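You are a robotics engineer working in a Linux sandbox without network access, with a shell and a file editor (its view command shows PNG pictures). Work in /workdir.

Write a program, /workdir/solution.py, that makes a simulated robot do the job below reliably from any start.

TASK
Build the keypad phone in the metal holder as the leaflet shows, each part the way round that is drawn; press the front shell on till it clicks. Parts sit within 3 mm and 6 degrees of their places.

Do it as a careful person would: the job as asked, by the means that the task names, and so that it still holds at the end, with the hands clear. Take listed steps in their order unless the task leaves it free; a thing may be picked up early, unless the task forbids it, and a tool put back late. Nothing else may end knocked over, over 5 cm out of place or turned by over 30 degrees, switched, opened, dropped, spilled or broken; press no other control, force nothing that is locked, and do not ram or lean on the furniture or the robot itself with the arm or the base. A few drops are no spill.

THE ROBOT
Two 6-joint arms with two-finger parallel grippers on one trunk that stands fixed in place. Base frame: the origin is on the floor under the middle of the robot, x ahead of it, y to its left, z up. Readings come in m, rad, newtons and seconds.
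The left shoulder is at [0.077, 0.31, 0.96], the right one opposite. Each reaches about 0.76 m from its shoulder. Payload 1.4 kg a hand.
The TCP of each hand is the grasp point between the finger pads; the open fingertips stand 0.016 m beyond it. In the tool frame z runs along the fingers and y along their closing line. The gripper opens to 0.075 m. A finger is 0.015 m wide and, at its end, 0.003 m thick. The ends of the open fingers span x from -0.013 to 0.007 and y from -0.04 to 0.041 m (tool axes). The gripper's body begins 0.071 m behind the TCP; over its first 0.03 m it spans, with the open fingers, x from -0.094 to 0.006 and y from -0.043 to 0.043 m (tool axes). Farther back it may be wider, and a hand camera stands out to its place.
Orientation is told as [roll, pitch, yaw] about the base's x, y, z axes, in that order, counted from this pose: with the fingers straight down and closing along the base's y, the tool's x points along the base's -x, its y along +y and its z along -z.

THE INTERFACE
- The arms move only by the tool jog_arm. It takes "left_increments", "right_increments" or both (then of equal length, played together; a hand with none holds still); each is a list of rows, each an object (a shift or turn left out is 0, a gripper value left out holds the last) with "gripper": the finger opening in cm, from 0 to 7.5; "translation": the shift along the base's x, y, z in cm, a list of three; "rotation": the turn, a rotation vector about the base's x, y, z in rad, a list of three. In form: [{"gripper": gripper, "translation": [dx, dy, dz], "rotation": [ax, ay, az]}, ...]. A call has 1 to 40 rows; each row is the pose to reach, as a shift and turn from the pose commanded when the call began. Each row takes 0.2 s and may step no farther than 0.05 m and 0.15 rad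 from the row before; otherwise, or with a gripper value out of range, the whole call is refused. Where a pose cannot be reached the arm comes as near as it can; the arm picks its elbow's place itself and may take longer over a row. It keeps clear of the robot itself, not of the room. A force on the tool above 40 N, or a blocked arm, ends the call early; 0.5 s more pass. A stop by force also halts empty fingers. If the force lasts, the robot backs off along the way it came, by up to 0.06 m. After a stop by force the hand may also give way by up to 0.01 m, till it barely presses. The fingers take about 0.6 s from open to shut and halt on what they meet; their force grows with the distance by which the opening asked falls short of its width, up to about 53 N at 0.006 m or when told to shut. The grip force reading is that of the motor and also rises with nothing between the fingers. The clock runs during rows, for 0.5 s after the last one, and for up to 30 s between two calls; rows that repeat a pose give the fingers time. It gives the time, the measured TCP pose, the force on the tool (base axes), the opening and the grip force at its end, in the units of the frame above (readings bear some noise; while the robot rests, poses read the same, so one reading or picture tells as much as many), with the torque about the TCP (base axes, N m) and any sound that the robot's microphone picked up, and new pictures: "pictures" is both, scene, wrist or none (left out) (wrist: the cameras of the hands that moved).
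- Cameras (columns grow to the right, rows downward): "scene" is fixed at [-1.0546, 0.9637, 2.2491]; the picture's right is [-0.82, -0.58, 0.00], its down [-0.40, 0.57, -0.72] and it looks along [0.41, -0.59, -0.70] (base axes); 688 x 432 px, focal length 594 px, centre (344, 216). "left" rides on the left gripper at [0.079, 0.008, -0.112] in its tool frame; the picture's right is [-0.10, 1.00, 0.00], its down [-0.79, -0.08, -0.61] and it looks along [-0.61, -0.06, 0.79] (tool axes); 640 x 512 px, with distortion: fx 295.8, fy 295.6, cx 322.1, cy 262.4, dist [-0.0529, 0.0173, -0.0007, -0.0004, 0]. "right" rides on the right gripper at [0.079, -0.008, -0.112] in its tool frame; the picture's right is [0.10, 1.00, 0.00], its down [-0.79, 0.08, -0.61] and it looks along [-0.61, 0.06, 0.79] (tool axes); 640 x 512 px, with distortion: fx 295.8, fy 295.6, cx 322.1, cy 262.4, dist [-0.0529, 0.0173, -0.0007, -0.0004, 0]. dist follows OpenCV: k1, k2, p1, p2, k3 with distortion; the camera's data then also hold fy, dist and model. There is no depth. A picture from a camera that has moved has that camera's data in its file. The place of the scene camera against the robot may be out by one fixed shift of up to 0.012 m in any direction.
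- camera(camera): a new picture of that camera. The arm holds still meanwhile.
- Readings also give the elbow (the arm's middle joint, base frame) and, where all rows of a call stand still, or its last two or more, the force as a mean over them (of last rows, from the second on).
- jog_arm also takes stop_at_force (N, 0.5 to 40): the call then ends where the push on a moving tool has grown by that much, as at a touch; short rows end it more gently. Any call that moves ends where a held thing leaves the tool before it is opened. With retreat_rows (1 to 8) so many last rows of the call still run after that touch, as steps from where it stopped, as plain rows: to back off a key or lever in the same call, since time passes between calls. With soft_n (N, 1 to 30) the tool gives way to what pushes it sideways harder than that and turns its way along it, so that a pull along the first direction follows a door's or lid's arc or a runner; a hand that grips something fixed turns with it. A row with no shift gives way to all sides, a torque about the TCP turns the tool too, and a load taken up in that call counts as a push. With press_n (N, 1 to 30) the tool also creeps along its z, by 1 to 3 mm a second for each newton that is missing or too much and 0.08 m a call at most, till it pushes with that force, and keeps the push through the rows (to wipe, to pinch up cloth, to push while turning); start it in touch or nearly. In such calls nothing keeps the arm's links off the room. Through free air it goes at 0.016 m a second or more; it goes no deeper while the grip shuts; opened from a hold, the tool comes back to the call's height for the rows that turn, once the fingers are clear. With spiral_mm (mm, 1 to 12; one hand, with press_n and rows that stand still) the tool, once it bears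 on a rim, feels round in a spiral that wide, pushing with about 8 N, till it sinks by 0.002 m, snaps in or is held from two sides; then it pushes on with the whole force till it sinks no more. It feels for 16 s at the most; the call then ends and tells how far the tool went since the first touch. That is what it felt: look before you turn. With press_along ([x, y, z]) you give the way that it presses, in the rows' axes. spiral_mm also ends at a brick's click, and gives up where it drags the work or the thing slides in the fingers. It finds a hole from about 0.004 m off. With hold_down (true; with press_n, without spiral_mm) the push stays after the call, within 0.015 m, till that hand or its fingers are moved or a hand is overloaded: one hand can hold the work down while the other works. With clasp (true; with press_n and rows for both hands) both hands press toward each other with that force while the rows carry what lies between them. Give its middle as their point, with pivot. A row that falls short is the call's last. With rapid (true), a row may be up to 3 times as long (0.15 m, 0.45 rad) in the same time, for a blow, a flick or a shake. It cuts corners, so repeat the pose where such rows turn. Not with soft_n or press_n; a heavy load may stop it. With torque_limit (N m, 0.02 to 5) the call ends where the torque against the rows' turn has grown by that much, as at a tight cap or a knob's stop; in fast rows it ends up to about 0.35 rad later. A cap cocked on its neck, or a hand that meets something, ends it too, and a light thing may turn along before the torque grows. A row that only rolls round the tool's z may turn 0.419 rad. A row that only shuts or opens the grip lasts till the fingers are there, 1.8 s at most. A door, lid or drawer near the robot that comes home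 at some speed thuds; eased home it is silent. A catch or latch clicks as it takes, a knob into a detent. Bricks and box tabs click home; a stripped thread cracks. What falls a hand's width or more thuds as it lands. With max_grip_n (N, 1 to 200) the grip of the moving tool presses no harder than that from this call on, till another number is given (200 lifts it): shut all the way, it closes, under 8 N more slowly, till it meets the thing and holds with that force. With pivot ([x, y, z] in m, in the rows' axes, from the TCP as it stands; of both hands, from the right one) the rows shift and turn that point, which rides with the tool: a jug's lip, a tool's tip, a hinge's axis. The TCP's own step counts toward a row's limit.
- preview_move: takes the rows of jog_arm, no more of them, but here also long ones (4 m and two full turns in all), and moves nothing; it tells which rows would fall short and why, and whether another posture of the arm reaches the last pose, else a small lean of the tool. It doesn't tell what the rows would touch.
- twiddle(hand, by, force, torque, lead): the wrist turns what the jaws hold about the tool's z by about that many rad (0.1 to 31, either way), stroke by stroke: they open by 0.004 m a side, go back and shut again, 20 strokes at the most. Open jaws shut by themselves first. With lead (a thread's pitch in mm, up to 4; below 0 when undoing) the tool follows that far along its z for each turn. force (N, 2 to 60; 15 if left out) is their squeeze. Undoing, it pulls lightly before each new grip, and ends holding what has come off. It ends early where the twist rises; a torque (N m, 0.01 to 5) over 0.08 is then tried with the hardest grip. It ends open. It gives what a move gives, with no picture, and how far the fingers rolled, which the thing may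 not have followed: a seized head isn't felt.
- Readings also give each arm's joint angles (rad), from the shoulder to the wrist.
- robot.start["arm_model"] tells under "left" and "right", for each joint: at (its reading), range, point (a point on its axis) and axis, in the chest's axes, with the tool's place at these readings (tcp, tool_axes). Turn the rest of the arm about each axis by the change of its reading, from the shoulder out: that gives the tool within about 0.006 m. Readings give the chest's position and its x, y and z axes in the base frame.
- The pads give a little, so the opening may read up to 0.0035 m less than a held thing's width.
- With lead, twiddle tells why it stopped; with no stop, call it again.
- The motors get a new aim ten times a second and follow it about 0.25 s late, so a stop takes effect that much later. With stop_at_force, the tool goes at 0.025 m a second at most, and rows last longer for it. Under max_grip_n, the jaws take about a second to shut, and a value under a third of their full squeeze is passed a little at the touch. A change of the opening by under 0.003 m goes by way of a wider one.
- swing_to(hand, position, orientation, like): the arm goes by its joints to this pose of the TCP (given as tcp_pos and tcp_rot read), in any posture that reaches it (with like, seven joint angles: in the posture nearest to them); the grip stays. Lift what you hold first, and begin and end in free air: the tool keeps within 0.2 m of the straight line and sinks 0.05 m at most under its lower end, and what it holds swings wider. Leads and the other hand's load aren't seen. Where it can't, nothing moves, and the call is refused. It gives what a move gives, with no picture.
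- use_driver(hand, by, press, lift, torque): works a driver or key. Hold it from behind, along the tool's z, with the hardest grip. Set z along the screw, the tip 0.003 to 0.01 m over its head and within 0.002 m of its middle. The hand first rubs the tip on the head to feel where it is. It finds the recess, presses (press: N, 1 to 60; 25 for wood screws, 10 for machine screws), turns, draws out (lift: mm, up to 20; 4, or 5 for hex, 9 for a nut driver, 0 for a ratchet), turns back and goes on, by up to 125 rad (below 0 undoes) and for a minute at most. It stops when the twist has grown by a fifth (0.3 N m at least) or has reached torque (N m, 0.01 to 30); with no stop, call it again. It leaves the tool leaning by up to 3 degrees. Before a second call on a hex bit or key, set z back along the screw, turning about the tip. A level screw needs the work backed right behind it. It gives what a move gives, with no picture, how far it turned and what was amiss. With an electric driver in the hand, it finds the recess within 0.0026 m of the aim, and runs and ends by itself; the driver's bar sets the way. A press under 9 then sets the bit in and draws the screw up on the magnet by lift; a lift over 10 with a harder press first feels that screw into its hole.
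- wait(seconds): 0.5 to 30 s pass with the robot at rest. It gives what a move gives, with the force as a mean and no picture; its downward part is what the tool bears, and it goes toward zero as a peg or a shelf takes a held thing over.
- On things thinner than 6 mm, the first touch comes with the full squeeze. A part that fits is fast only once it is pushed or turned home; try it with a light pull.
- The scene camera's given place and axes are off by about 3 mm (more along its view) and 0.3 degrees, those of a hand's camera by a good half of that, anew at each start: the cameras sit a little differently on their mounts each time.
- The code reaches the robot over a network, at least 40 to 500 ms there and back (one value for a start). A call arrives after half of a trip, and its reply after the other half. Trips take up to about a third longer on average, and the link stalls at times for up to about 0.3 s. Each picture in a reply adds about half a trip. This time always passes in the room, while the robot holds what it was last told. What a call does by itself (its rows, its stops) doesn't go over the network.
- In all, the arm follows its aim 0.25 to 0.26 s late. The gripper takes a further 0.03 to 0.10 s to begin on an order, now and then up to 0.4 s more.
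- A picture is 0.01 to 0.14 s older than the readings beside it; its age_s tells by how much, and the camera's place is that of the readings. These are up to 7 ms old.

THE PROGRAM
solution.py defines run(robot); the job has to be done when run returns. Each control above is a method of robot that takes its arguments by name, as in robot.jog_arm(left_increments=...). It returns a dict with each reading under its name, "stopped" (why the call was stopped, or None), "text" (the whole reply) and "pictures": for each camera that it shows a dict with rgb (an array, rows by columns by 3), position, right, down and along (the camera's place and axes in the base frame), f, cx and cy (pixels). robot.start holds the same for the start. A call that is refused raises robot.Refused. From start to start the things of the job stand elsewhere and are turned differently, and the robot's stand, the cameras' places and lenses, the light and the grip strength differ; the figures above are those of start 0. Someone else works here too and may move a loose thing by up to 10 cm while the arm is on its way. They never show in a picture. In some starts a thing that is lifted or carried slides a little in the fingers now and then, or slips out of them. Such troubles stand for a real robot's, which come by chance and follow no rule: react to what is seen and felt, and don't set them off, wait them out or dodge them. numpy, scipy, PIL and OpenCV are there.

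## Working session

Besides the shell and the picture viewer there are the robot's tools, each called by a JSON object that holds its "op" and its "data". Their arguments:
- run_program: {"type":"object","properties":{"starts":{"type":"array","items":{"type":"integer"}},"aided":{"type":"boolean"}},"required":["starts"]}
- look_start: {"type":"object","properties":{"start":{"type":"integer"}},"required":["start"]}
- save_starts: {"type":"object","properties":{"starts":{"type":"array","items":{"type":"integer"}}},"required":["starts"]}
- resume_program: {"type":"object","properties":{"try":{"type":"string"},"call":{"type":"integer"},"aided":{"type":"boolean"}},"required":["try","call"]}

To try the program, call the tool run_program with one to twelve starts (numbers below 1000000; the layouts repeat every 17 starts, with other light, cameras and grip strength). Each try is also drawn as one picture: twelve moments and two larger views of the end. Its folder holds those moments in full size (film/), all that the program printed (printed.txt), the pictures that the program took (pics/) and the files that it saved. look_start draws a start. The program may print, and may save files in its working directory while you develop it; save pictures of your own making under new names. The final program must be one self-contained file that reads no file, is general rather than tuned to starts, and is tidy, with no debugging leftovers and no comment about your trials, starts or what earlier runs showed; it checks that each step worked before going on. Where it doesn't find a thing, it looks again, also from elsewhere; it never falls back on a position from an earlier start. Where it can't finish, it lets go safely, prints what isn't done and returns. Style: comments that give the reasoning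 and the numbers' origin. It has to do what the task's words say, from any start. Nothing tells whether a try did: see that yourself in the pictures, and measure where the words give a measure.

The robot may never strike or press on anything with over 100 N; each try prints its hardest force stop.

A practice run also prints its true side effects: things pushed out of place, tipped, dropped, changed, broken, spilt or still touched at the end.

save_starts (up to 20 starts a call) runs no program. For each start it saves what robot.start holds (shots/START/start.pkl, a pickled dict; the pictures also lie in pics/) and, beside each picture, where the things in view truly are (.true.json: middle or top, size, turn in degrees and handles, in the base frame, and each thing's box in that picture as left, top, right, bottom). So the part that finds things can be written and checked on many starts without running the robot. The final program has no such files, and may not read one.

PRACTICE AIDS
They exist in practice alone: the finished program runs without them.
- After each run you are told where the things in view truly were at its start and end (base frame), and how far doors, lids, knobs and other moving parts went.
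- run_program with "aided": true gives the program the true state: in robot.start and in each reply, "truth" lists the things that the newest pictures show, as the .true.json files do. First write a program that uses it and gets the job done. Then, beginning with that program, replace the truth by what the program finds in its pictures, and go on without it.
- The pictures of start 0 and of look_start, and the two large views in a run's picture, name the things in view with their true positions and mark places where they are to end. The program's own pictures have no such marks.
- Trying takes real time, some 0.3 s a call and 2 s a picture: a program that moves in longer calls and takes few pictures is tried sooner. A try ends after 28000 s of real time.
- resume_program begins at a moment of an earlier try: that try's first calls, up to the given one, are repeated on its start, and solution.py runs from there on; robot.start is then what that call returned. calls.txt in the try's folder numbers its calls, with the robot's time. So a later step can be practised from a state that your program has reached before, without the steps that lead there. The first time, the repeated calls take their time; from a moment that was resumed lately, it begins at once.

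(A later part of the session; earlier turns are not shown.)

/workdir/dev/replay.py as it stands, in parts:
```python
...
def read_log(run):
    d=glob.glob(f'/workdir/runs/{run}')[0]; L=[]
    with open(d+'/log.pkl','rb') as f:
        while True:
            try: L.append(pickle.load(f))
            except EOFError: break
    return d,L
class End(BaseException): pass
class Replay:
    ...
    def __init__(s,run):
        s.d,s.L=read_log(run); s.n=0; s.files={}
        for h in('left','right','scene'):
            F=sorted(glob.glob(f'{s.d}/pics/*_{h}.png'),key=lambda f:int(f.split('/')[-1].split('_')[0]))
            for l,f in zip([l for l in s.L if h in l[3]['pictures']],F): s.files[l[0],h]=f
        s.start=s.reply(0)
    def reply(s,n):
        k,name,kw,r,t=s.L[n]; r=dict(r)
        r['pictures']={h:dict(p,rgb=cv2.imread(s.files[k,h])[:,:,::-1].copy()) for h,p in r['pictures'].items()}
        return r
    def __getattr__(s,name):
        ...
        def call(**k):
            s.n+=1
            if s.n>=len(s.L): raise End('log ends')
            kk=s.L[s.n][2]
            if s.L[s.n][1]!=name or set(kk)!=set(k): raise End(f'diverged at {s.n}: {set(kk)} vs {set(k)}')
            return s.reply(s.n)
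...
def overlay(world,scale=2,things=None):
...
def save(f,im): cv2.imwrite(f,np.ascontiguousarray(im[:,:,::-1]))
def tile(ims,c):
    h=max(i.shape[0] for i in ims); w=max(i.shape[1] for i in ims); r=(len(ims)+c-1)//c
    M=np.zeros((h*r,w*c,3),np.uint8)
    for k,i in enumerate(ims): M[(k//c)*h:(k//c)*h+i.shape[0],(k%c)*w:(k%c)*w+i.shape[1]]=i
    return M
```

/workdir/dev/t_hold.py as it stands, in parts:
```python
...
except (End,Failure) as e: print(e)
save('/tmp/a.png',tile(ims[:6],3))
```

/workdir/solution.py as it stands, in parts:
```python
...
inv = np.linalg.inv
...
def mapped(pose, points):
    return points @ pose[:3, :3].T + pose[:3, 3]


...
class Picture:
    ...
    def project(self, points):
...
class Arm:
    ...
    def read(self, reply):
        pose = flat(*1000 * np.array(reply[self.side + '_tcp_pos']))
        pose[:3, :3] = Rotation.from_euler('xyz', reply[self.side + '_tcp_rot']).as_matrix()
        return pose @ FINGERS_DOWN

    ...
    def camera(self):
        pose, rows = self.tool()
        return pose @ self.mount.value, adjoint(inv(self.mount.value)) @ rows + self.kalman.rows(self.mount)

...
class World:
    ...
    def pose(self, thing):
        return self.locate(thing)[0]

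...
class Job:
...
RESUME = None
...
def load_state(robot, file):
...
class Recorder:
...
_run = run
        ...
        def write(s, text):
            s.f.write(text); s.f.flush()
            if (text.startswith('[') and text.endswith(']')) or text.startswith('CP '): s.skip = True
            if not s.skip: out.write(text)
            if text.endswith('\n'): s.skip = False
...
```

{"op": "run_program", "data": {"starts": [46,17]}}

```text
start 46: the program ran to its end; ended at 238 s after 84 calls; force stops 0; side effects: keypad torch is still touched; picture: runs/014_start46/film.png
truly, at the start (base frame, m): rear shell middle [0.397, 0.088, 0.76], turned -51.0 degrees; small battery middle [0.315, 0.29, 0.755], turned 90.0 degrees; loudspeaker middle [0.395, 0.29, 0.755], turned 0.0 degrees; rear camera middle [0.45, 0.29, 0.755], turned -90.0 degrees; vibration motor middle [0.505, 0.29, 0.755], turned -90.0 degrees; torch module middle [0.465, 0.205, 0.755], turned 0.0 degrees; main board middle [0.33, -0.035, 0.754], turned -90.0 degrees; display module middle [0.31, -0.13, 0.754], turned 90.0 degrees; earpiece middle [0.385, -0.13, 0.754], turned -90.0 degrees; keypad middle [0.465, -0.13, 0.756], turned -90.0 degrees; front shell middle [0.544, 0.023, 0.749], turned 103.0 degrees; parts rest middle [0.405, 0.245, 0.746], turned -90.0 degrees; parts rest middle [0.41, -0.085, 0.746], turned -90.0 degrees; mended phone middle [0.355, -0.26, 0.748], turned -86.0 degrees; boxed charger middle [0.495, -0.26, 0.749], turned -95.0 degrees; leaflet middle [0.748, 0.111, 0.873], turned -87.0 degrees
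truly, at the end (base frame, m): rear shell middle [0.405, 0.08, 0.756], turned -90.0 degrees; small battery middle [0.381, 0.08, 0.755], turned -90.0 degrees; loudspeaker middle [0.395, 0.29, 0.755], turned 0.0 degrees; rear camera middle [0.45, 0.29, 0.755], turned -90.0 degrees; vibration motor middle [0.505, 0.29, 0.755], turned -90.0 degrees; torch module middle [0.466, 0.205, 0.777], turned 0.0 degrees; main board middle [0.33, -0.035, 0.754], turned -90.0 degrees; display module middle [0.31, -0.13, 0.754], turned 90.0 degrees; earpiece middle [0.385, -0.13, 0.754], turned -90.0 degrees; keypad middle [0.465, -0.13, 0.756], turned -90.0 degrees; front shell middle [0.544, 0.023, 0.749], turned 103.0 degrees; parts rest middle [0.405, 0.245, 0.746], turned -90.0 degrees; brown mailer left front ear middle [0.276, -0.455, 0.741], turned to -0.0 degrees (shut 90.0, open 0.0); brown mailer left wall top middle [0.355, -0.412, 0.741], turned to -0.0 degrees (shut 90.0, open 0.0); brown mailer left outer wall middle [0.355, -0.445, 0.741], turned to -0.0 degrees (shut 90.0, open 0.0); brown mailer left inner wall middle [0.355, -0.381, 0.741], turned to -0.0 degrees (shut 90.0, open 0.0)
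truly, parts that move: brown mailer left front ear turns from 90 (shut) to 0 (open) degrees: -0 at the start, -0 to -0 on the way, -0 at the end; brown mailer left wall top turns from 90 (shut) to 0 (open) degrees: -0 at the start, -0 to -0 on the way, -0 at the end; brown mailer left outer wall turns from 90 (shut) to 0 (open) degrees: -0 at the start, -0 to -0 on the way, -0 at the end; brown mailer left inner wall turns from 90 (shut) to 0 (open) degrees: -0 at the start, -0 to -0 on the way, -0 at the end; brown mailer front wall turns from 90 (shut) to 0 (open) degrees: 0 at the start, 0 to 0 on the way, 0 at the end; brown mailer left back ear turns from 90 (shut) to 0 (open) degrees: 0 at the start, 0 to 0 on the way, 0 at the end
Trying again: the torch is not to be seen in the fingers.
Trying again: the torch is not to be seen in the fingers.
~~~^^^^^^
  File "solution.py", line 1379, in confirm_held
    raise Setback(f'the {part.name} is not to be seen in the fingers')
<run_path>.Setback: the torch is not to be seen in the fingers

During handling of the above exception, another exception occurred:

Traceback (most recent call last):
  File "solution.py", line 1600, in run
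    try: _run(Recorder(robot))
         ~~~~^^^^^^^^^^^^^^^^^
  File "solution.py", line 1545, in run
    job.install(part)
    ~~~~~~~~~~~^^^^^^
  File "solution.py", line 1532, in install
    if self.setbacks > LIMIT: raise Failure('too many setbacks')  #D
                              ^^^^^^^^^^^^^^^^^^^^^^^^^^^^^^^^^^
<run_path>.Failure: too many setbacks

real seconds 281

start 17: the program ran to its end; ended at 233 s after 79 calls; force stops 0; side effects: none; picture: runs/014_start17/film.png
truly, at the start (base frame, m): rear shell middle [0.523, 0.0, 0.758], turned 158.0 degrees; small battery middle [0.386, 0.19, 0.755], turned 89.0 degrees; loudspeaker middle [0.466, 0.189, 0.755], turned -1.0 degrees; rear camera middle [0.521, 0.188, 0.755], turned -91.0 degrees; vibration motor middle [0.576, 0.187, 0.755], turned -91.0 degrees; torch module middle [0.535, 0.102, 0.755], turned -1.0 degrees; main board middle [0.483, -0.125, 0.754], turned -92.0 degrees; display module middle [0.459, -0.219, 0.754], turned 88.0 degrees; keypad middle [0.614, -0.225, 0.756], turned -92.0 degrees; front shell middle [0.638, -0.134, 0.75], turned -92.0 degrees; brown mailer left front ear middle [0.376, -0.555, 0.741], turned to -0.0 degrees (shut 90.0, open 0.0); brown mailer left inner wall middle [0.455, -0.481, 0.741], turned to -0.0 degrees (shut 90.0, open 0.0); brown mailer left wall top middle [0.455, -0.513, 0.741], turned to -0.0 degrees (shut 90.0, open 0.0); brown mailer left outer wall middle [0.455, -0.545, 0.741], turned to -0.0 degrees (shut 90.0, open 0.0); mended phone middle [0.455, -0.36, 0.748], turned -86.0 degrees; brown mailer front wall middle [0.375, -0.665, 0.741], turned to 0.0 degrees (shut 90.0, open 0.0)
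truly, at the end (base frame, m): rear shell middle [0.505, -0.02, 0.756], turned -90.0 degrees; small battery middle [0.386, 0.19, 0.755], turned 89.0 degrees; loudspeaker middle [0.466, 0.189, 0.755], turned -1.0 degrees; rear camera middle [0.521, 0.188, 0.755], turned -91.0 degrees; vibration motor middle [0.576, 0.187, 0.755], turned -91.0 degrees; torch module middle [0.535, 0.102, 0.755], turned -1.0 degrees; main board middle [0.483, -0.125, 0.754], turned -92.0 degrees; display module middle [0.459, -0.219, 0.754], turned 88.0 degrees; keypad middle [0.614, -0.225, 0.756], turned -92.0 degrees; front shell middle [0.638, -0.134, 0.75], turned -92.0 degrees; parts rest middle [0.476, 0.143, 0.746], turned -91.0 degrees; brown mailer left front ear middle [0.376, -0.555, 0.741], turned to -0.0 degrees (shut 90.0, open 0.0); mended phone middle [0.455, -0.36, 0.748], turned -86.0 degrees; brown mailer left inner wall middle [0.455, -0.481, 0.741], turned to -0.0 degrees (shut 90.0, open 0.0); brown mailer left wall top middle [0.455, -0.513, 0.741], turned to -0.0 degrees (shut 90.0, open 0.0); brown mailer left outer wall middle [0.455, -0.545, 0.741], turned to -0.0 degrees (shut 90.0, open 0.0)
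truly, parts that move: brown mailer left front ear turns from 90 (shut) to 0 (open) degrees: -0 at the start, -0 to -0 on the way, -0 at the end; brown mailer left inner wall turns from 90 (shut) to 0 (open) degrees: -0 at the start, -0 to -0 on the way, -0 at the end; brown mailer left wall top turns from 90 (shut) to 0 (open) degrees: -0 at the start, -0 to -0 on the way, -0 at the end; brown mailer left outer wall turns from 90 (shut) to 0 (open) degrees: -0 at the start, -0 to -0 on the way, -0 at the end; brown mailer front wall turns from 90 (shut) to 0 (open) degrees: 0 at the start, 0 to 0 on the way, 0 at the end; brown mailer left back ear turns from 90 (shut) to 0 (open) degrees: 0 at the start, 0 to 0 on the way, 0 at the end
Trying again: the fingers did not close on the rear shell.
Trying again: the battery is not where it was.
f.confirm(part)
    ~~~~~~~~~~~~^^^^^^
  File "solution.py", line 1370, in confirm
    raise Setback(f'the {part.name} is not where it was')
<run_path>.Setback: the battery is not where it was

During handling of the above exception, another exception occurred:

Traceback (most recent call last):
  File "solution.py", line 1600, in run
    try: _run(Recorder(robot))
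         ~~~~^^^^^^^^^^^^^^^^^
  File "solution.py", line 1545, in run
    job.install(part)
    ~~~~~~~~~~~^^^^^^
  File "solution.py", line 1532, in install
    if self.setbacks > LIMIT: raise Failure('too many setbacks')  #D
                              ^^^^^^^^^^^^^^^^^^^^^^^^^^^^^^^^^^
<run_path>.Failure: too many setbacks

real seconds 270
```

```bash
cd /workdir; cat > dev/nt.sh <<'EOF'
#!/bin/bash
# nt.sh RUN from to [go]: notes between call numbers
f=$(ls /workdir/runs/$1*/notes.txt)
awk -v a=$2 -v b=$3 -v g=$4 '/^\[/{n=substr($1,2)+0} n>=a && n<=b && (g || ($4!="go" && $4!="found"))' $f | sed 's/np.float64//g' | { if [ -z "$4" ]; then sed 's/|.*//'; else cat; fi; } | cut -c1-${W:-190}
EOF
chmod +x dev/nt.sh; dev/nt.sh 014_start46 0 90; echo; dev/nt.sh 014_start17 0 90
cat > dev/ov.py <<'EOF'
"""ov.py RUN [cp] n1,n2,.. [thing] [scale]: replays with the current code and tiles overlays at those calls"""
import sys,io,contextlib,re,os; from replay import *; import dbg; from dbg import *
def replay(run,hook,upto=10**9,cp=None,quiet=True):
    r=Replay(run); src=open(r.d+'/solution.py').read(); m=re.search(r"^RESUME = '(.*)'",src,re.M); job=None
    if m or cp:
        f=f'{r.d}/cp_{cp}.pkl' if cp else m.group(1); r.start={} if m else r.start
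        job=load_state(r,f)
    else: job=Job(r)
    r.index()
    o=Job.look
    def look(s,arm):
        o(s,arm); hook(s,r.n)
        if r.n>=upto: raise End('done')
    Job.look=look; dbg.LIMIT=99
    def is_clear(s,goal):
        return r.preview()
    try:
        with contextlib.redirect_stdout(io.StringIO() if quiet else sys.stdout):
            dbg.restore=lambda j:job; dbg._run(r) if job else None
    except (End,Failure) as e: print(e)
    finally: Job.look=o
    return job
def crop(job,thing,scale,half=None):
    w=job.world; im=overlay(w,scale)
    if not thing: return im
    t=[t for t in w.things if t.name.startswith(thing)][0]
    p=mapped(inv(w.arm.camera()[0])@w.pose(t),np.zeros((1,3))); c=w.picture.project(p)[0]*scale; h=half or 240
    im=np.pad(im,((h,h),(h,h),(0,0))); x,y=np.clip(c,0,np.array(im.shape[1::-1])-2*h).astype(int); return im[y:y+2*h,x:x+2*h].copy()
if __name__=='__main__':
    a=sys.argv[1:]; run=a.pop(0); cp=None if a[0][0].isdigit() else a.pop(0); ns=list(map(int,a[0].split(','))); thing=a[1] if len(a)>1 else ''; scale=int(a[2]) if len(a)>2 else (4 if thing else 1); ims=[]
    def hook(job,n):
        if n in ns:
            im=crop(job,thing,scale); cv2.putText(im,str(n),(5,20),0,.7,(255,255,255),2); ims.append(im)
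    replay(run,hook,max(ns),cp,quiet=not os.environ.get('V'))
    save('/tmp/a.png',tile(ims,3 if len(ims)!=4 else 2))
EOF
python - <<'EOF'
f='/workdir/dev/replay.py'; s=open(f).read()
s=s.replace("""    def reply(s,n):
        k,name,kw,r,t=s.L[n]; r=dict(r)""","""    def index(s): pass
    def reply(s,n):
        k,name,kw,r,t=s.L[0] if n==0 else s.at[n]; r=dict(r)""")
s=s.replace("        s.start=s.reply(0)\n","        s.at={l[0]:l for l in s.L}; s.start=s.reply(0)\n")
s=s.replace("""            if s.n>=len(s.L): raise End('log ends')
            kk=s.L[s.n][2]
            if s.L[s.n][1]!=name or""","""            if name=='preview_move' and s.n in s.at and s.at[s.n][1]!=name:
                s.n-=1; return {'text':'every row is in reach'}
            while name!='preview_move' and s.n in s.at and s.at[s.n][1]=='preview_move': s.n+=1
            if s.n not in s.at: raise End('log ends')
            kk=s.at[s.n][2]
            if s.at[s.n][1]!=name or""")
open(f,'w').write(s)
EOF
cd dev; python ov.py 014_start46 torch 72,73,74,75,76,77 torch 6
```

```text
CP rear shell call 16
[19 64s r] PLAN rear shell left lean 10 tip 0.9 width 52.0 gaps (4.5, 4.5) to holder 0 yaw 39 cost 0.4 
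[22 77s l] hover [0.16 1.02 5.19] 
[23 80s l] down [0.39 0.03 0.02] 
[25 83s l] shut 51.5 52.0 14.3 
[26 84s l] lifted 51.5 [-0.79  0.04  0.55  0.   -0.   -0.  ] [ 0.02  1.47  0.64 -0.    0.    0.  ] 
[29 96s l] hover [-0.28  0.81  6.06] [0.92 6.06] [0.13 0.16 0.2 ] 
[30 100s l] hover [ 0.15 -0.21  5.35] [0.33 5.35] [0.13 0.15 0.18] 
[31 102s l] sunk [0.44 0.13 0.45] [0.51 0.45] [0.1, 0.1, 3.8] 
[36 111s l] SEAT rear shell [0.47 0.2  0.56] 0.66 [0.9  0.14 0.21 0.97] 
CP battery call 36
[38 111s l] PLAN battery left lean 10 tip 2.9 width 52.0 gaps (4.5, 4.5) to rear shell 0 yaw 90 cost 1.9 
[41 126s l] hover [0.15 0.42 6.6 ] 
[42 129s l] down [0.11 0.1  0.44] 
[44 132s l] shut 51.2 52.0 11.6 
[45 134s l] lifted 51.2 [ 0.3   0.02  0.66  0.    0.01 -0.  ] [ 0.72  0.07  0.36  0.   -0.   -0.  ] 
[49 152s l] hover [ 0.94 -0.11  4.08] [1.01 4.08] [0.25 0.13 0.29] 
[50 155s l] hover [-0.16 -0.6   4.67] [0.7  4.67] [0.24 0.13 0.28] 
[51 158s l] hover [-0.18  0.66  4.31] [0.7  4.31] [0.22 0.12 0.26] 
[52 161s l] sunk [0.01 0.25 0.52] [0.25 0.52] [-0.1, 0.6, 3.8] 
[57 172s l] SEAT battery [0.21 0.03 0.72] 0.24 [1.27 0.57 0.17 0.86] 
CP torch call 57
[59 172s l] PLAN torch left lean 10 tip 3.6 width 15.75 gaps (4.5, 1.6) to rear shell 180 yaw -90 cost 2.7 
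[62 187s l] hover [1.14 0.18 6.87] 
[63 190s l] down [0.63 0.33 0.9 ] 
[64 194s l] down [0.46 0.35 0.85] 
[65 197s l] down [0.12 0.01 0.1 ] 
[67 200s l] shut 15.1 15.75 14.4 
Trying again: the torch is not to be seen in the fingers.
[76 215s l] PLAN torch left lean 20 tip 2.9 width 15.75 gaps (4.5, 1.6) to rear shell 180 yaw -90 cost 2.8 
[79 226s l] hover [0.08 0.08 6.63] 
[80 229s l] down [0.15 1.16 1.22] 
[81 233s l] down [0.4  0.73 0.33] 
[83 236s l] shut 15.4 15.75 11.9 
Trying again: the torch is not to be seen in the fingers.
~~~^^^^^^
  File "solution.py", line 1379, in confirm_held
    raise Setback(f'the {part.name} is not to be seen in the fingers')
<run_path>.Setback: the torch is not to be seen in the fingers

During handling of the above exception, another exception occurred:

Traceback (most recent call last):
  File "solution.py", line 1600, in run
    try: _run(Recorder(robot))
         ~~~~^^^^^^^^^^^^^^^^^
  File "solution.py", line 1545, in run
    job.install(part)
    ~~~~~~~~~~~^^^^^^
  File "solution.py", line 1532, in install
    if self.setbacks > LIMIT: raise Failure('too many setbacks')  #D
                              ^^^^^^^^^^^^^^^^^^^^^^^^^^^^^^^^^^
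<run_path>.Failure: too many setbacks


CP rear shell call 18
[21 70s r] PLAN rear shell left lean 30 tip 0.9 width 52.0 gaps (4.5, 4.5) to holder 0 yaw -112 cost 3.6 
[24 86s l] hover [0.41 0.59 7.28] 
[25 89s l] down [0.51 2.67 4.14] 
[26 92s l] down [0.   1.76 3.51] 
[27 96s l] down [0.31 0.38 0.18] 
[29 102s l] shut 0.0 52.0 28.1 
Trying again: the fingers did not close on the rear shell.
[41 117s l] PLAN rear shell right lean 25 tip 0.9 width 52.0 gaps (4.5, 4.5) to holder -78 yaw 68 cost 1.4 
[44 137s r] hover [0.16 1.13 4.55] 
[45 140s r] down [0.06 0.18 0.26] 
[47 143s r] shut 51.7 52.0 12.5 
[48 144s r] lifted 51.7 [ 0.66 -0.03  0.63 -0.    0.   -0.  ] [ 0.02 -0.14  0.3  -0.   -0.   -0.  ] 
[51 156s r] hover [ 0.47 -0.22  1.1 ] [0.63 1.1 ] [0.12 0.18 0.18] 
[52 159s r] sunk [-0.02 -0.56  0.04] [0.6  0.04] [0.0, -0.3, 1.0] 
[58 172s r] PLAN rear shell left lean 25 tip 0.9 width 52.0 gaps (4.5, 4.5) to holder 0 yaw -79 cost 1.6 
[61 186s l] hover [0.62 1.02 6.78] 
[62 189s l] down [0.56 1.19 2.23] 
[63 193s l] down [0.95 0.67 0.26] 
[65 196s l] shut 50.9 52.0 12.4 
[66 197s l] lifted 50.9 [ 0.78 -0.06 -1.5  -0.    0.01  0.  ] [ 0.04  0.04 -0.26  0.   -0.01  0.  ] 
[69 211s l] hover [ 0.7  -0.26  4.59] [0.89 4.59] [0.13 0.2  0.17] 
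[70 214s l] hover [0.43 0.15 6.22] [0.51 6.22] [0.12 0.19 0.17] 
[71 217s l] sunk [0.46 0.13 0.03] [0.52 0.03] [-1.6, 1.9, 2.6] 
[76 226s l] SEAT rear shell [0.24 0.08 0.24] 0.56 [0.33 0.05 0.15 0.44] 
CP battery call 76
[78 226s l] PLAN battery left lean 20 tip 2.9 width 52.0 gaps (4.5, 4.5) to rear shell 0 yaw -1 cost 2.1 
Trying again: the battery is not where it was.
f.confirm(part)
    ~~~~~~~~~~~~^^^^^^
  File "solution.py", line 1370, in confirm
    raise Setback(f'the {part.name} is not where it was')
<run_path>.Setback: the battery is not where it was

During handling of the above exception, another exception occurred:

Traceback (most recent call last):
  File "solution.py", line 1600, in run
    try: _run(Recorder(robot))
         ~~~~^^^^^^^^^^^^^^^^^
  File "solution.py", line 1545, in run
    job.install(part)
    ~~~~~~~~~~~^^^^^^
  File "solution.py", line 1532, in install
    if self.setbacks > LIMIT: raise Failure('too many setbacks')  #D
                              ^^^^^^^^^^^^^^^^^^^^^^^^^^^^^^^^^^
<run_path>.Failure: too many setbacks

resumed 0.0 172.2 [ -0.7 177.4 158.7]
done
```

```bash
cd /workdir/dev; python ov.py 014_start46 torch 65,68,69,71,81,84 torch 6; cp /tmp/a.png /tmp/b.png; python ov.py 014_start17 24,26,27,30,63,79
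```

```text
resumed 0.0 172.2 [ -0.7 177.4 158.7]
done
done
```

View /tmp/b.png

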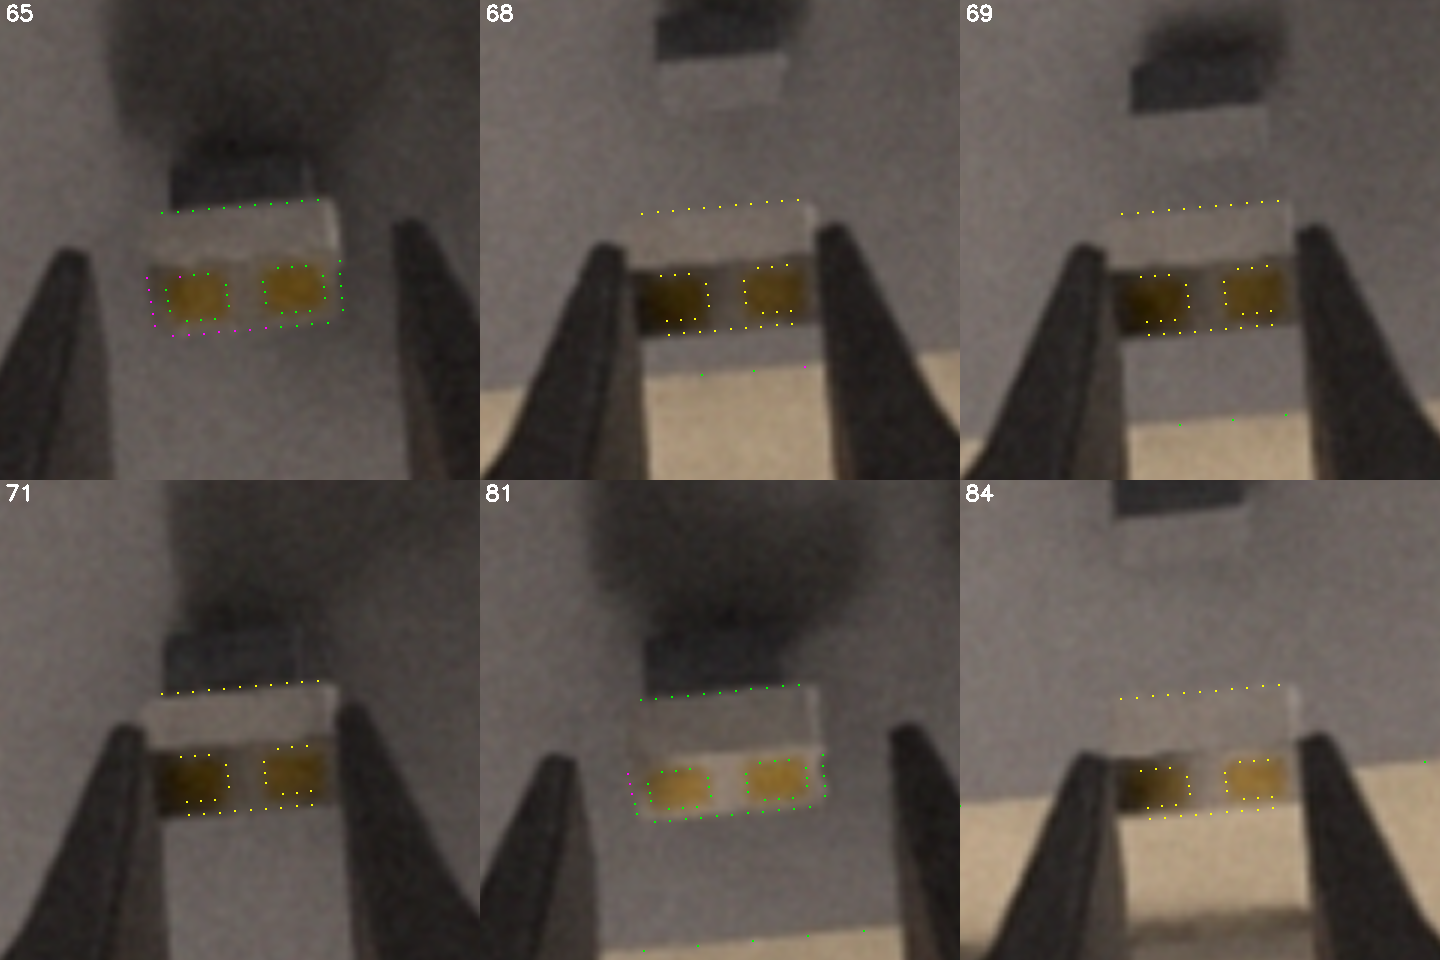

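View /tmp/a.png

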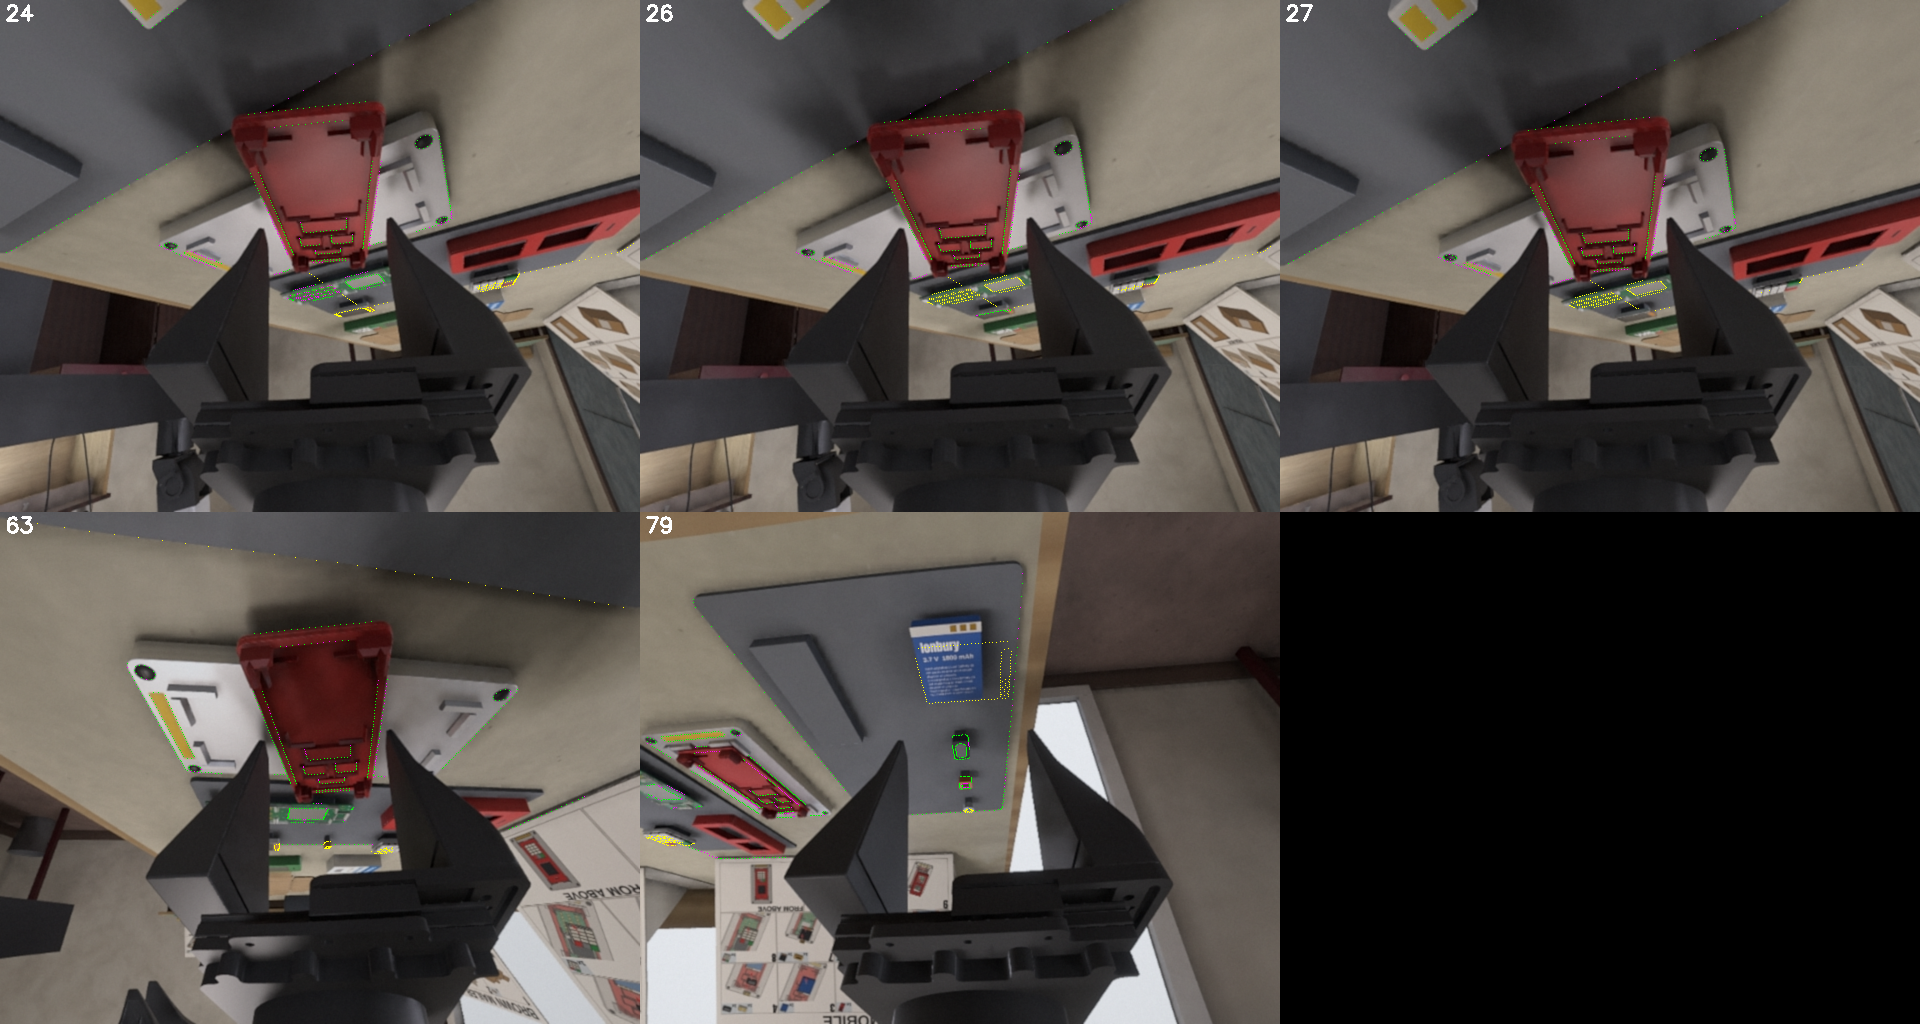

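```bash
cd /workdir/dev; W=260 ./nt.sh 014_start17 0 45 go | sed 's/0\.\([0-9][0-9]\)[0-9]*/.\1/g' | cut -c1-230; python - <<'EOF'
from replay import *
d,L=read_log('014_start17')
for n,name,k,r,t in L[26:32]: print(n,np.array(r['left_tcp_pos'])*1000,r['left_ft_force'],r['left_grip_width'],r['left_finger_force'])
EOF
python ov.py 014_start17 27,32,63,66 rear 3
```

```text
[3 10s l] go [-1.34 -0.3  -4.21] | 
[3 10s l] found holder [50.23 -33.27 750.  ] -93.0 0.0 {'outline': (.77), 'strip': (1.0), 'screws': (.81)} | holder:.85/1
[3 10s l] found rear shell [519.29 -13.94 751.99] 155.0 2.3 {'outline': (.88), 'rim': (.52), 'pockets': (1.0)} | holder:.85/1 rear s:.77/0
[3 10s l] found left mat [479.02 131.3  740.  ] 86.1 0.0 {'outline': (.95)} | holder:.85/1 rear s:.77/0 left m:.96/0
[3 10s l] found battery [399.44 188.52 756.52] -3.5 0.7 {'outline': (.85), 'strip': (.53)} | holder:.85/1 rear s:.77/0 left m:.96/0 batter:.73/1
[3 10s l] found display [ 445.86 -233.79  750.  ] 84.9 0.5 {'outline': (.42), 'screen': (1.0), 'flex': (.57)} | holder:.85/1 rear s:.77/0 left m:.96/0 batter:.73/1 displa:.75/0
[3 10s l] found loudspeaker [472.27 177.05 751.51] 176.0 0.9 {'outline': (1.0), 'mark': (1.0)} | holder:.85/1 rear s:.77/0 left m:.96/0 batter:.73/1 displa:.75/0 loudsp:1.00/0
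[3 10s l] found rear camera [528.24 173.65 751.02] -5.5 0.6 {'outline': (.90), 'mark': (.95)} | holder:.85/1 rear s:.77/0 left m:.96/0 batter:.73/1 displa:.75/0 loudsp:1.00/0 rear c:.92/0
[3 10s l] found motor [583.56 17.08 75.59] 38.4 0.3 {'outline': (1.0), 'mark': (1.0)} | holder:.85/1 rear s:.77/0 left m:.96/0 batter:.73/1 displa:.75/0 loudsp:1.00/0 rear c:.92/0 motor:1.00/0
[6 22s l] go [-1.67 -0.2   .05] | holder:.94/0 rear s:.86/8 left m:1.00/0 motor:1.00/0
[6 22s l] found main board [ 476.16 -135.92  752.25] -93.5 0.1 {'outline': (.98), 'shield': (.94), 'dots': (.95)} | holder:.94/0 rear s:.86/8 main b:.96/0 left m:1.00/0 motor:1.00/0
[6 22s l] found right mat [ 600.3  -195.29  74.01] 86.1 0.0 {'outline': (.94)} | holder:.94/0 rear s:.86/8 main b:.96/0 left m:1.00/0 right :.94/2 motor:1.00/0
[6 22s l] found torch [531.73  89.72 753.37] -3.2 0.6 {'outline': (1.0), 'mark': (.87)} | holder:.94/0 rear s:.86/8 main b:.96/0 left m:1.00/0 right :.94/2 torch:.95/0 motor:1.00/0
[8 29s l] go [ .03 -1.67  .38] | holder:.96/1 rear s:.63/1 main b:.94/1 left m:.92/1 right :.83/0 loudsp:1.00/1 torch:.75/1 rear c:.97/1
[10 35s l] go [-.68 -2.33  2.31] | holder:.95/0 rear s:.86/8 main b:.95/0 left m:.91/1 right :.72/2 loudsp:1.00/0 torch:.88/0 rear c:.98/2 motor:.95/1
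[14 50s r] go [ -2.78 -19.99  -5.38] | holder:.95/1 rear s:.99/7 main b:.98/1 left m:1.00/1 right :.83/5 batter:.89/2 displa:.93/2
[14 50s r] found keypad [ 608.49 -232.63  753.43] -92.1 0.2 {'outline': (.77), 'keys': (.85), 'green key': (.44), 'red key': (1.0)} | holder:.95/1 rear s:.99/7 main b:.98/1 left m:1.00/1 right :.83/5 batter:.89
[14 50s r] found earpiece [ 529.03 -229.03  753.58] 88.9 0.6 {'outline': (.71), 'mark': (.81)} | holder:.95/1 rear s:.99/7 main b:.98/1 left m:1.00/1 right :.83/5 batter:.89/2 keypad:.82/0 displa:.93/2 earpie:.75/1
[16 56s r] go [1.08 2.98 3.51] | holder:.97/0 rear s:.98/0 main b:.96/3 left m:1.00/0 right :.94/1 displa:.92/1
[18 62s r] go [-1.06 -.16  .96] | holder:.97/1 rear s:.99/4 main b:.96/0 left m:1.00/0 right :.87/4 keypad:.80/1 displa:.91/0 earpie:.73/0
CP rear shell call 18
[21 70s r] PLAN rear shell left lean 30 tip 0.9 width 52.0 gaps (4.5, 4.5) to holder 0 yaw -112 cost 3.6 | holder:.97/1 rear s:.99/4 main b:.96/0 left m:1.00/0 right :.87/4 keypad:.80/1 displa:.91/0 earpie:.73/0
[22 78s l] go [-3.54  2.28  2.3 ] | holder:.85/1 rear s:.86/6 main b:.92/1 left m:.91/0
[23 82s l] go [-.86 -0.   -4.62] | holder:.72/4 rear s:.74/3 main b:.68/1 left m:.78/0 displa:.63/2
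[24 86s l] go [ .61  .16 -1.91] | holder:.69/3 rear s:.75/4 main b:.62/1 left m:.75/0 torch:1.00/1
[24 86s l] hover [.41 .59 7.28] | holder:.69/3 rear s:.75/4 main b:.62/1 left m:.75/0 torch:1.00/1
[25 89s l] go [ 2.24 -1.52  4.13] | holder:.66/3 rear s:.83/6 left m:.74/0 keypad:.65/3 displa:.75/1 torch:1.00/0
[25 89s l] down [.51 2.67 4.14] | holder:.66/3 rear s:.83/6 left m:.74/0 keypad:.65/3 displa:.75/1 torch:1.00/0
[26 92s l] go [ 1.73 -.65  3.51] | holder:.64/1 rear s:.79/2 left m:.78/0 displa:.85/1 torch:1.00/0
[26 92s l] down [0.   1.76 3.51] | holder:.64/1 rear s:.79/2 left m:.78/0 displa:.85/1 torch:1.00/0
[27 96s l] go [.54 .17 .19] | holder:.63/3 rear s:.77/1 left m:.70/0 torch:1.00/1
[27 96s l] down [.31 .38 .18] | holder:.63/3 rear s:.77/1 left m:.70/0 torch:1.00/1
[29 102s l] shut 0.0 52.0 28.1 | holder:.63/3 rear s:.77/1 left m:.70/0 torch:1.00/1
Trying again: the fingers did not close on the rear shell.
[41 117s l] PLAN rear shell right lean 25 tip 0.9 width 52.0 gaps (4.5, 4.5) to holder -78 yaw 68 cost 1.4 | holder:.85/1 rear s:.84/2 main b:.88/1 left m:1.00/1 right :.67/2 keypad:.66/8
[42 130s r] go [-2.91 -3.45  2.78] | holder:.97/16 rear s:.97/5 left m:.93/2
[43 134s r] go [1.99 .05 1.33] | holder:.93/3 rear s:.90/2 left m:.90/1 right :.91/1 torch:.80/1 motor:.82/0
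[44 137s r] go [ 1.03 -.83 -1.13] | holder:.91/2 rear s:.89/2 left m:.84/0 right :.92/1 torch:.80/1 motor:.82/0
[44 137s r] hover [.16 1.13 4.55] | holder:.91/2 rear s:.89/2 left m:.84/0 right :.92/1 torch:.80/1 motor:.82/0
[45 140s r] go [ .11 -.05 -.31] | holder:.91/1 rear s:.90/1 left m:.84/1 right :.93/1 torch:.86/1 motor:.82/0
[45 140s r] down [.06 .18 .26] | holder:.91/1 rear s:.90/1 left m:.84/1 right :.93/1 torch:.86/1 motor:.82/0
26 [526.6  -8.9 779.4] [-0.4, 0.0, 0.6] 0.0612 0.1
27 [525.1  -8.6 776.2] [-2.1, 2.2, 0.4] 0.0612 0.1
28 [527.2  -8.6 779.2] [1.5, -0.8, -0.7] 0.0612 0.1
29 [527.5  -9.2 780.6] [0.3, 0.1, -0.7] 0.0 28.1
30 [529.9 -10.  786.3] [4.7, -2.5, -0.3] 0.0 27.8
31 [528.2  -9.1 781.9] [1.0, -1.0, -0.4] 0.008 0.1
done
```

View /tmp/a.png

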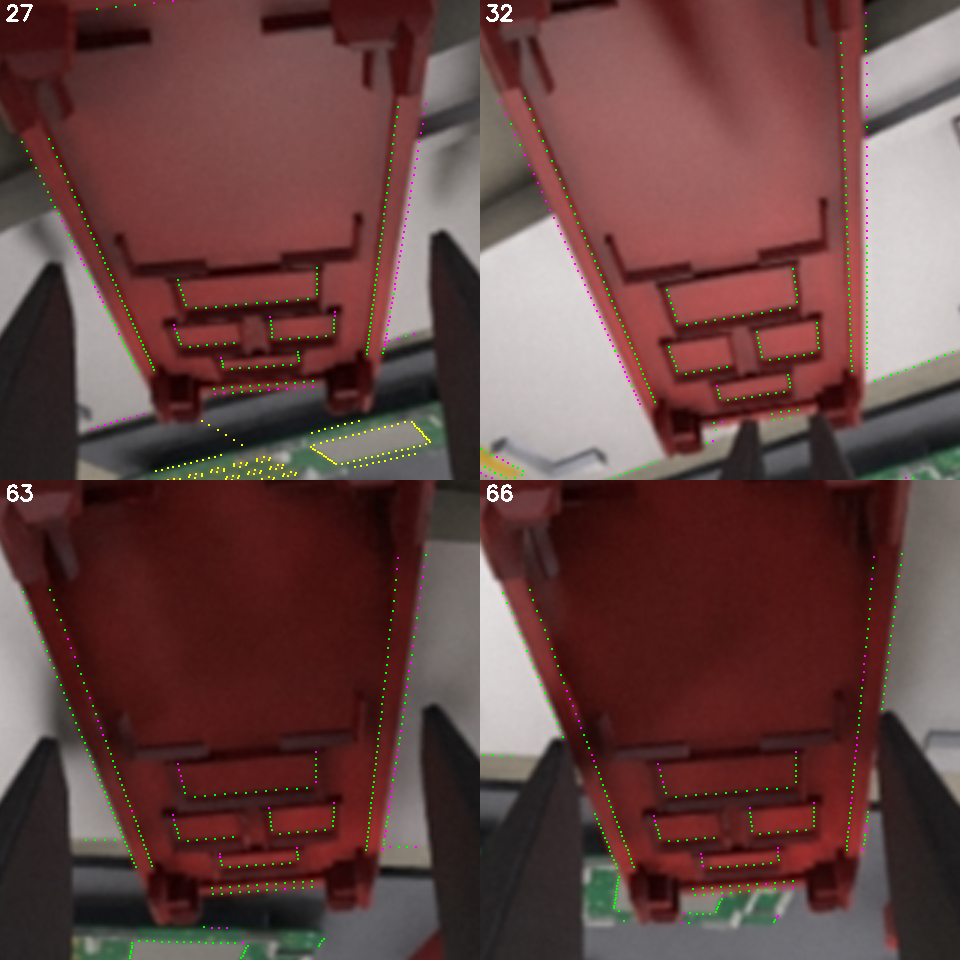

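```bash
cd /workdir/dev; cat > an14.py <<'EOF'
from replay import *
for run in sys.argv[1:]:
    d,L=read_log(run)
    for i,(n,name,k,r,t) in enumerate(L):
        s='left' if 'left_increments' in k else 'right'
        if name=='jog_arm' and len(k[s+'_increments'])==2 and 'gripper' in k[s+'_increments'][0]:
            P=[np.array(L[j][3][s+'_tcp_pos'])*1000 for j in (i-2,i-1,i)]
            print(run,n,s[0],'shut' if 'max_grip_n' in k else 'open','cmd',10*np.array(L[i-1][2][s+'_increments'][-1]['translation']),'relax',P[1]-P[0],'grip',P[2]-P[1],'Fz',[L[j][3][s+'_ft_force'][2] for j in (i-2,i-1,i)],'q3',r[s+'_joint angles'][3])
EOF
python an14.py 014_start46 014_start17; python - <<'EOF'
from replay import *
d,L=read_log('014_start17')
c=np.zeros(3)
for n,name,k,r,t in L[22:33]:
    c+=10*np.array(k['left_increments'][-1]['translation'])
    print(n,c,np.array(r['left_tcp_pos'])*1000,np.array(r['left_tcp_pos'])*1000-c,r['left_joint angles'],r['left_ft_force'])
EOF
```

```text
014_start46 25 l shut cmd [2.12 1.03 3.71] relax [0.1 1.  0.5] grip [ 1.5  0.3 -0.2] Fz [0.7, -0.1, 0.2] q3 1.77
014_start46 33 l open cmd [2.21 0.81 7.77] relax [0.7 0.4 0.9] grip [ 0.   0.1 -0.2] Fz [3.8, -1.4, 0.0] q3 1.709
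014_start46 44 l shut cmd [1.16 1.23 2.21] relax [-0.1  0.7  0.1] grip [ 0.5 -0.2  0. ] Fz [1.9, -0.8, 0.0] q3 2.454
014_start46 54 l open cmd [2.09 0.65 7.69] relax [0.6 0.8 0.4] grip [-0.4 -0.5  0.1] Fz [3.8, -0.5, 0.5] q3 1.805
014_start46 67 l shut cmd [1.77 1.34 3.84] relax [-0.3  0.6  0.5] grip [ 0.2 -0.4 -0.2] Fz [0.9, 0.1, 0.3] q3 1.679
014_start46 73 l open cmd [2.09 1.14 4.09] relax [0.3 1.4 0.3] grip [-0.1 -0.7  0. ] Fz [0.7, -1.4, -0.3] q3 1.674
014_start46 83 l shut cmd [2.15 1.12 3.81] relax [-0.4  0.3  1. ] grip [ 0.9  0.3 -0.1] Fz [0.9, -0.9, 1.0] q3 1.724
014_start17 29 l shut cmd [2.17 1.1  5.18] relax [2.1 0.  3. ] grip [ 0.3 -0.6  1.4] Fz [0.4, -0.7, -0.7] q3 0.754
014_start17 31 l open cmd [ 2.37 -0.58  4.41] relax [ 2.4 -0.8  5.7] grip [-1.7  0.9 -4.4] Fz [-0.7, -0.3, -0.4] q3 0.747
014_start17 47 r shut cmd [ 1.95 -1.26  5.01] relax [ 1.3 -1.3 -0.1] grip [-1.1  1.  -0.2] Fz [1.2, -1.6, -0.1] q3 1.086
014_start17 54 r open cmd [ 2.2  -0.37  6.22] relax [0.1 0.8 0.5] grip [ 0.3 -0.9 -0.1] Fz [1.0, -1.3, -0.2] q3 1.019
014_start17 65 l shut cmd [1.63 1.48 4.75] relax [0.7 1.  0.9] grip [-0.1 -0.4  0.1] Fz [0.9, 0.2, 0.2] q3 1.028
014_start17 73 l open cmd [2.22 0.7  9.31] relax [2.4 0.8 3.7] grip [-1.  -0.2 -1.1] Fz [2.6, -0.3, 0.0] q3 1.026
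22 [ 242.27 -445.26  -82.3 ] [522.1  -6.1 828.4] [279.83 439.16 910.7 ] [0.504, 1.176, 0.0, 0.616, 1.176, 1.052, -1.466] [-1.3, 0.9, -0.3]
23 [ 243.9  -446.98 -128.65] [524.4  -8.7 786.9] [280.5  438.28 915.55] [0.511, 1.213, 0.0, 0.71, 1.042, 1.066, -1.464] [1.6, 0.6, 0.0]
24 [ 244.57 -446.93 -131.15] [525.5  -8.9 783.6] [280.93 438.03 914.75] [0.51, 1.204, 0.0, 0.742, 1.009, 1.065, -1.468] [2.3, -1.3, 0.4]
25 [ 244.34 -447.13 -139.52] [527.   -9.7 779.8] [282.66 437.43 919.32] [0.511, 1.215, 0.0, 0.737, 0.998, 1.066, -1.471] [-1.9, 1.8, 0.3]
26 [ 243.59 -446.52 -141.03] [526.6  -8.9 779.4] [283.01 437.62 920.43] [0.508, 1.206, 0.0, 0.756, 0.988, 1.061, -1.471] [-0.4, 0.0, 0.6]
27 [ 243.07 -446.29 -142.19] [525.1  -8.6 776.2] [282.03 437.69 918.39] [0.51, 1.203, 0.0, 0.775, 0.974, 1.063, -1.473] [-2.1, 2.2, 0.4]
28 [ 245.24 -445.19 -137.01] [527.2  -8.6 779.2] [281.96 436.59 916.21] [0.508, 1.204, 0.0, 0.761, 0.981, 1.063, -1.473] [1.5, -0.8, -0.7]
29 [ 245.24 -445.19 -137.01] [527.5  -9.2 780.6] [282.26 435.99 917.61] [0.508, 1.204, 0.0, 0.754, 0.986, 1.063, -1.475] [0.3, 0.1, -0.7]
30 [ 247.61 -445.77 -132.6 ] [529.9 -10.  786.3] [282.29 435.77 918.9 ] [0.508, 1.204, 0.0, 0.731, 1.002, 1.063, -1.475] [4.7, -2.5, -0.3]
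31 [ 247.61 -445.77 -132.6 ] [528.2  -9.1 781.9] [280.59 436.67 914.5 ] [0.508, 1.206, 0.0, 0.747, 0.991, 1.063, -1.475] [1.0, -1.0, -0.4]
32 [ 249.1  -446.1  -101.07] [529.3  -9.6 811.9] [280.2  436.5  912.97] [0.508, 1.192, 0.0, 0.654, 1.098, 1.063, -1.477] [-3.2, 2.1, -1.5]
```

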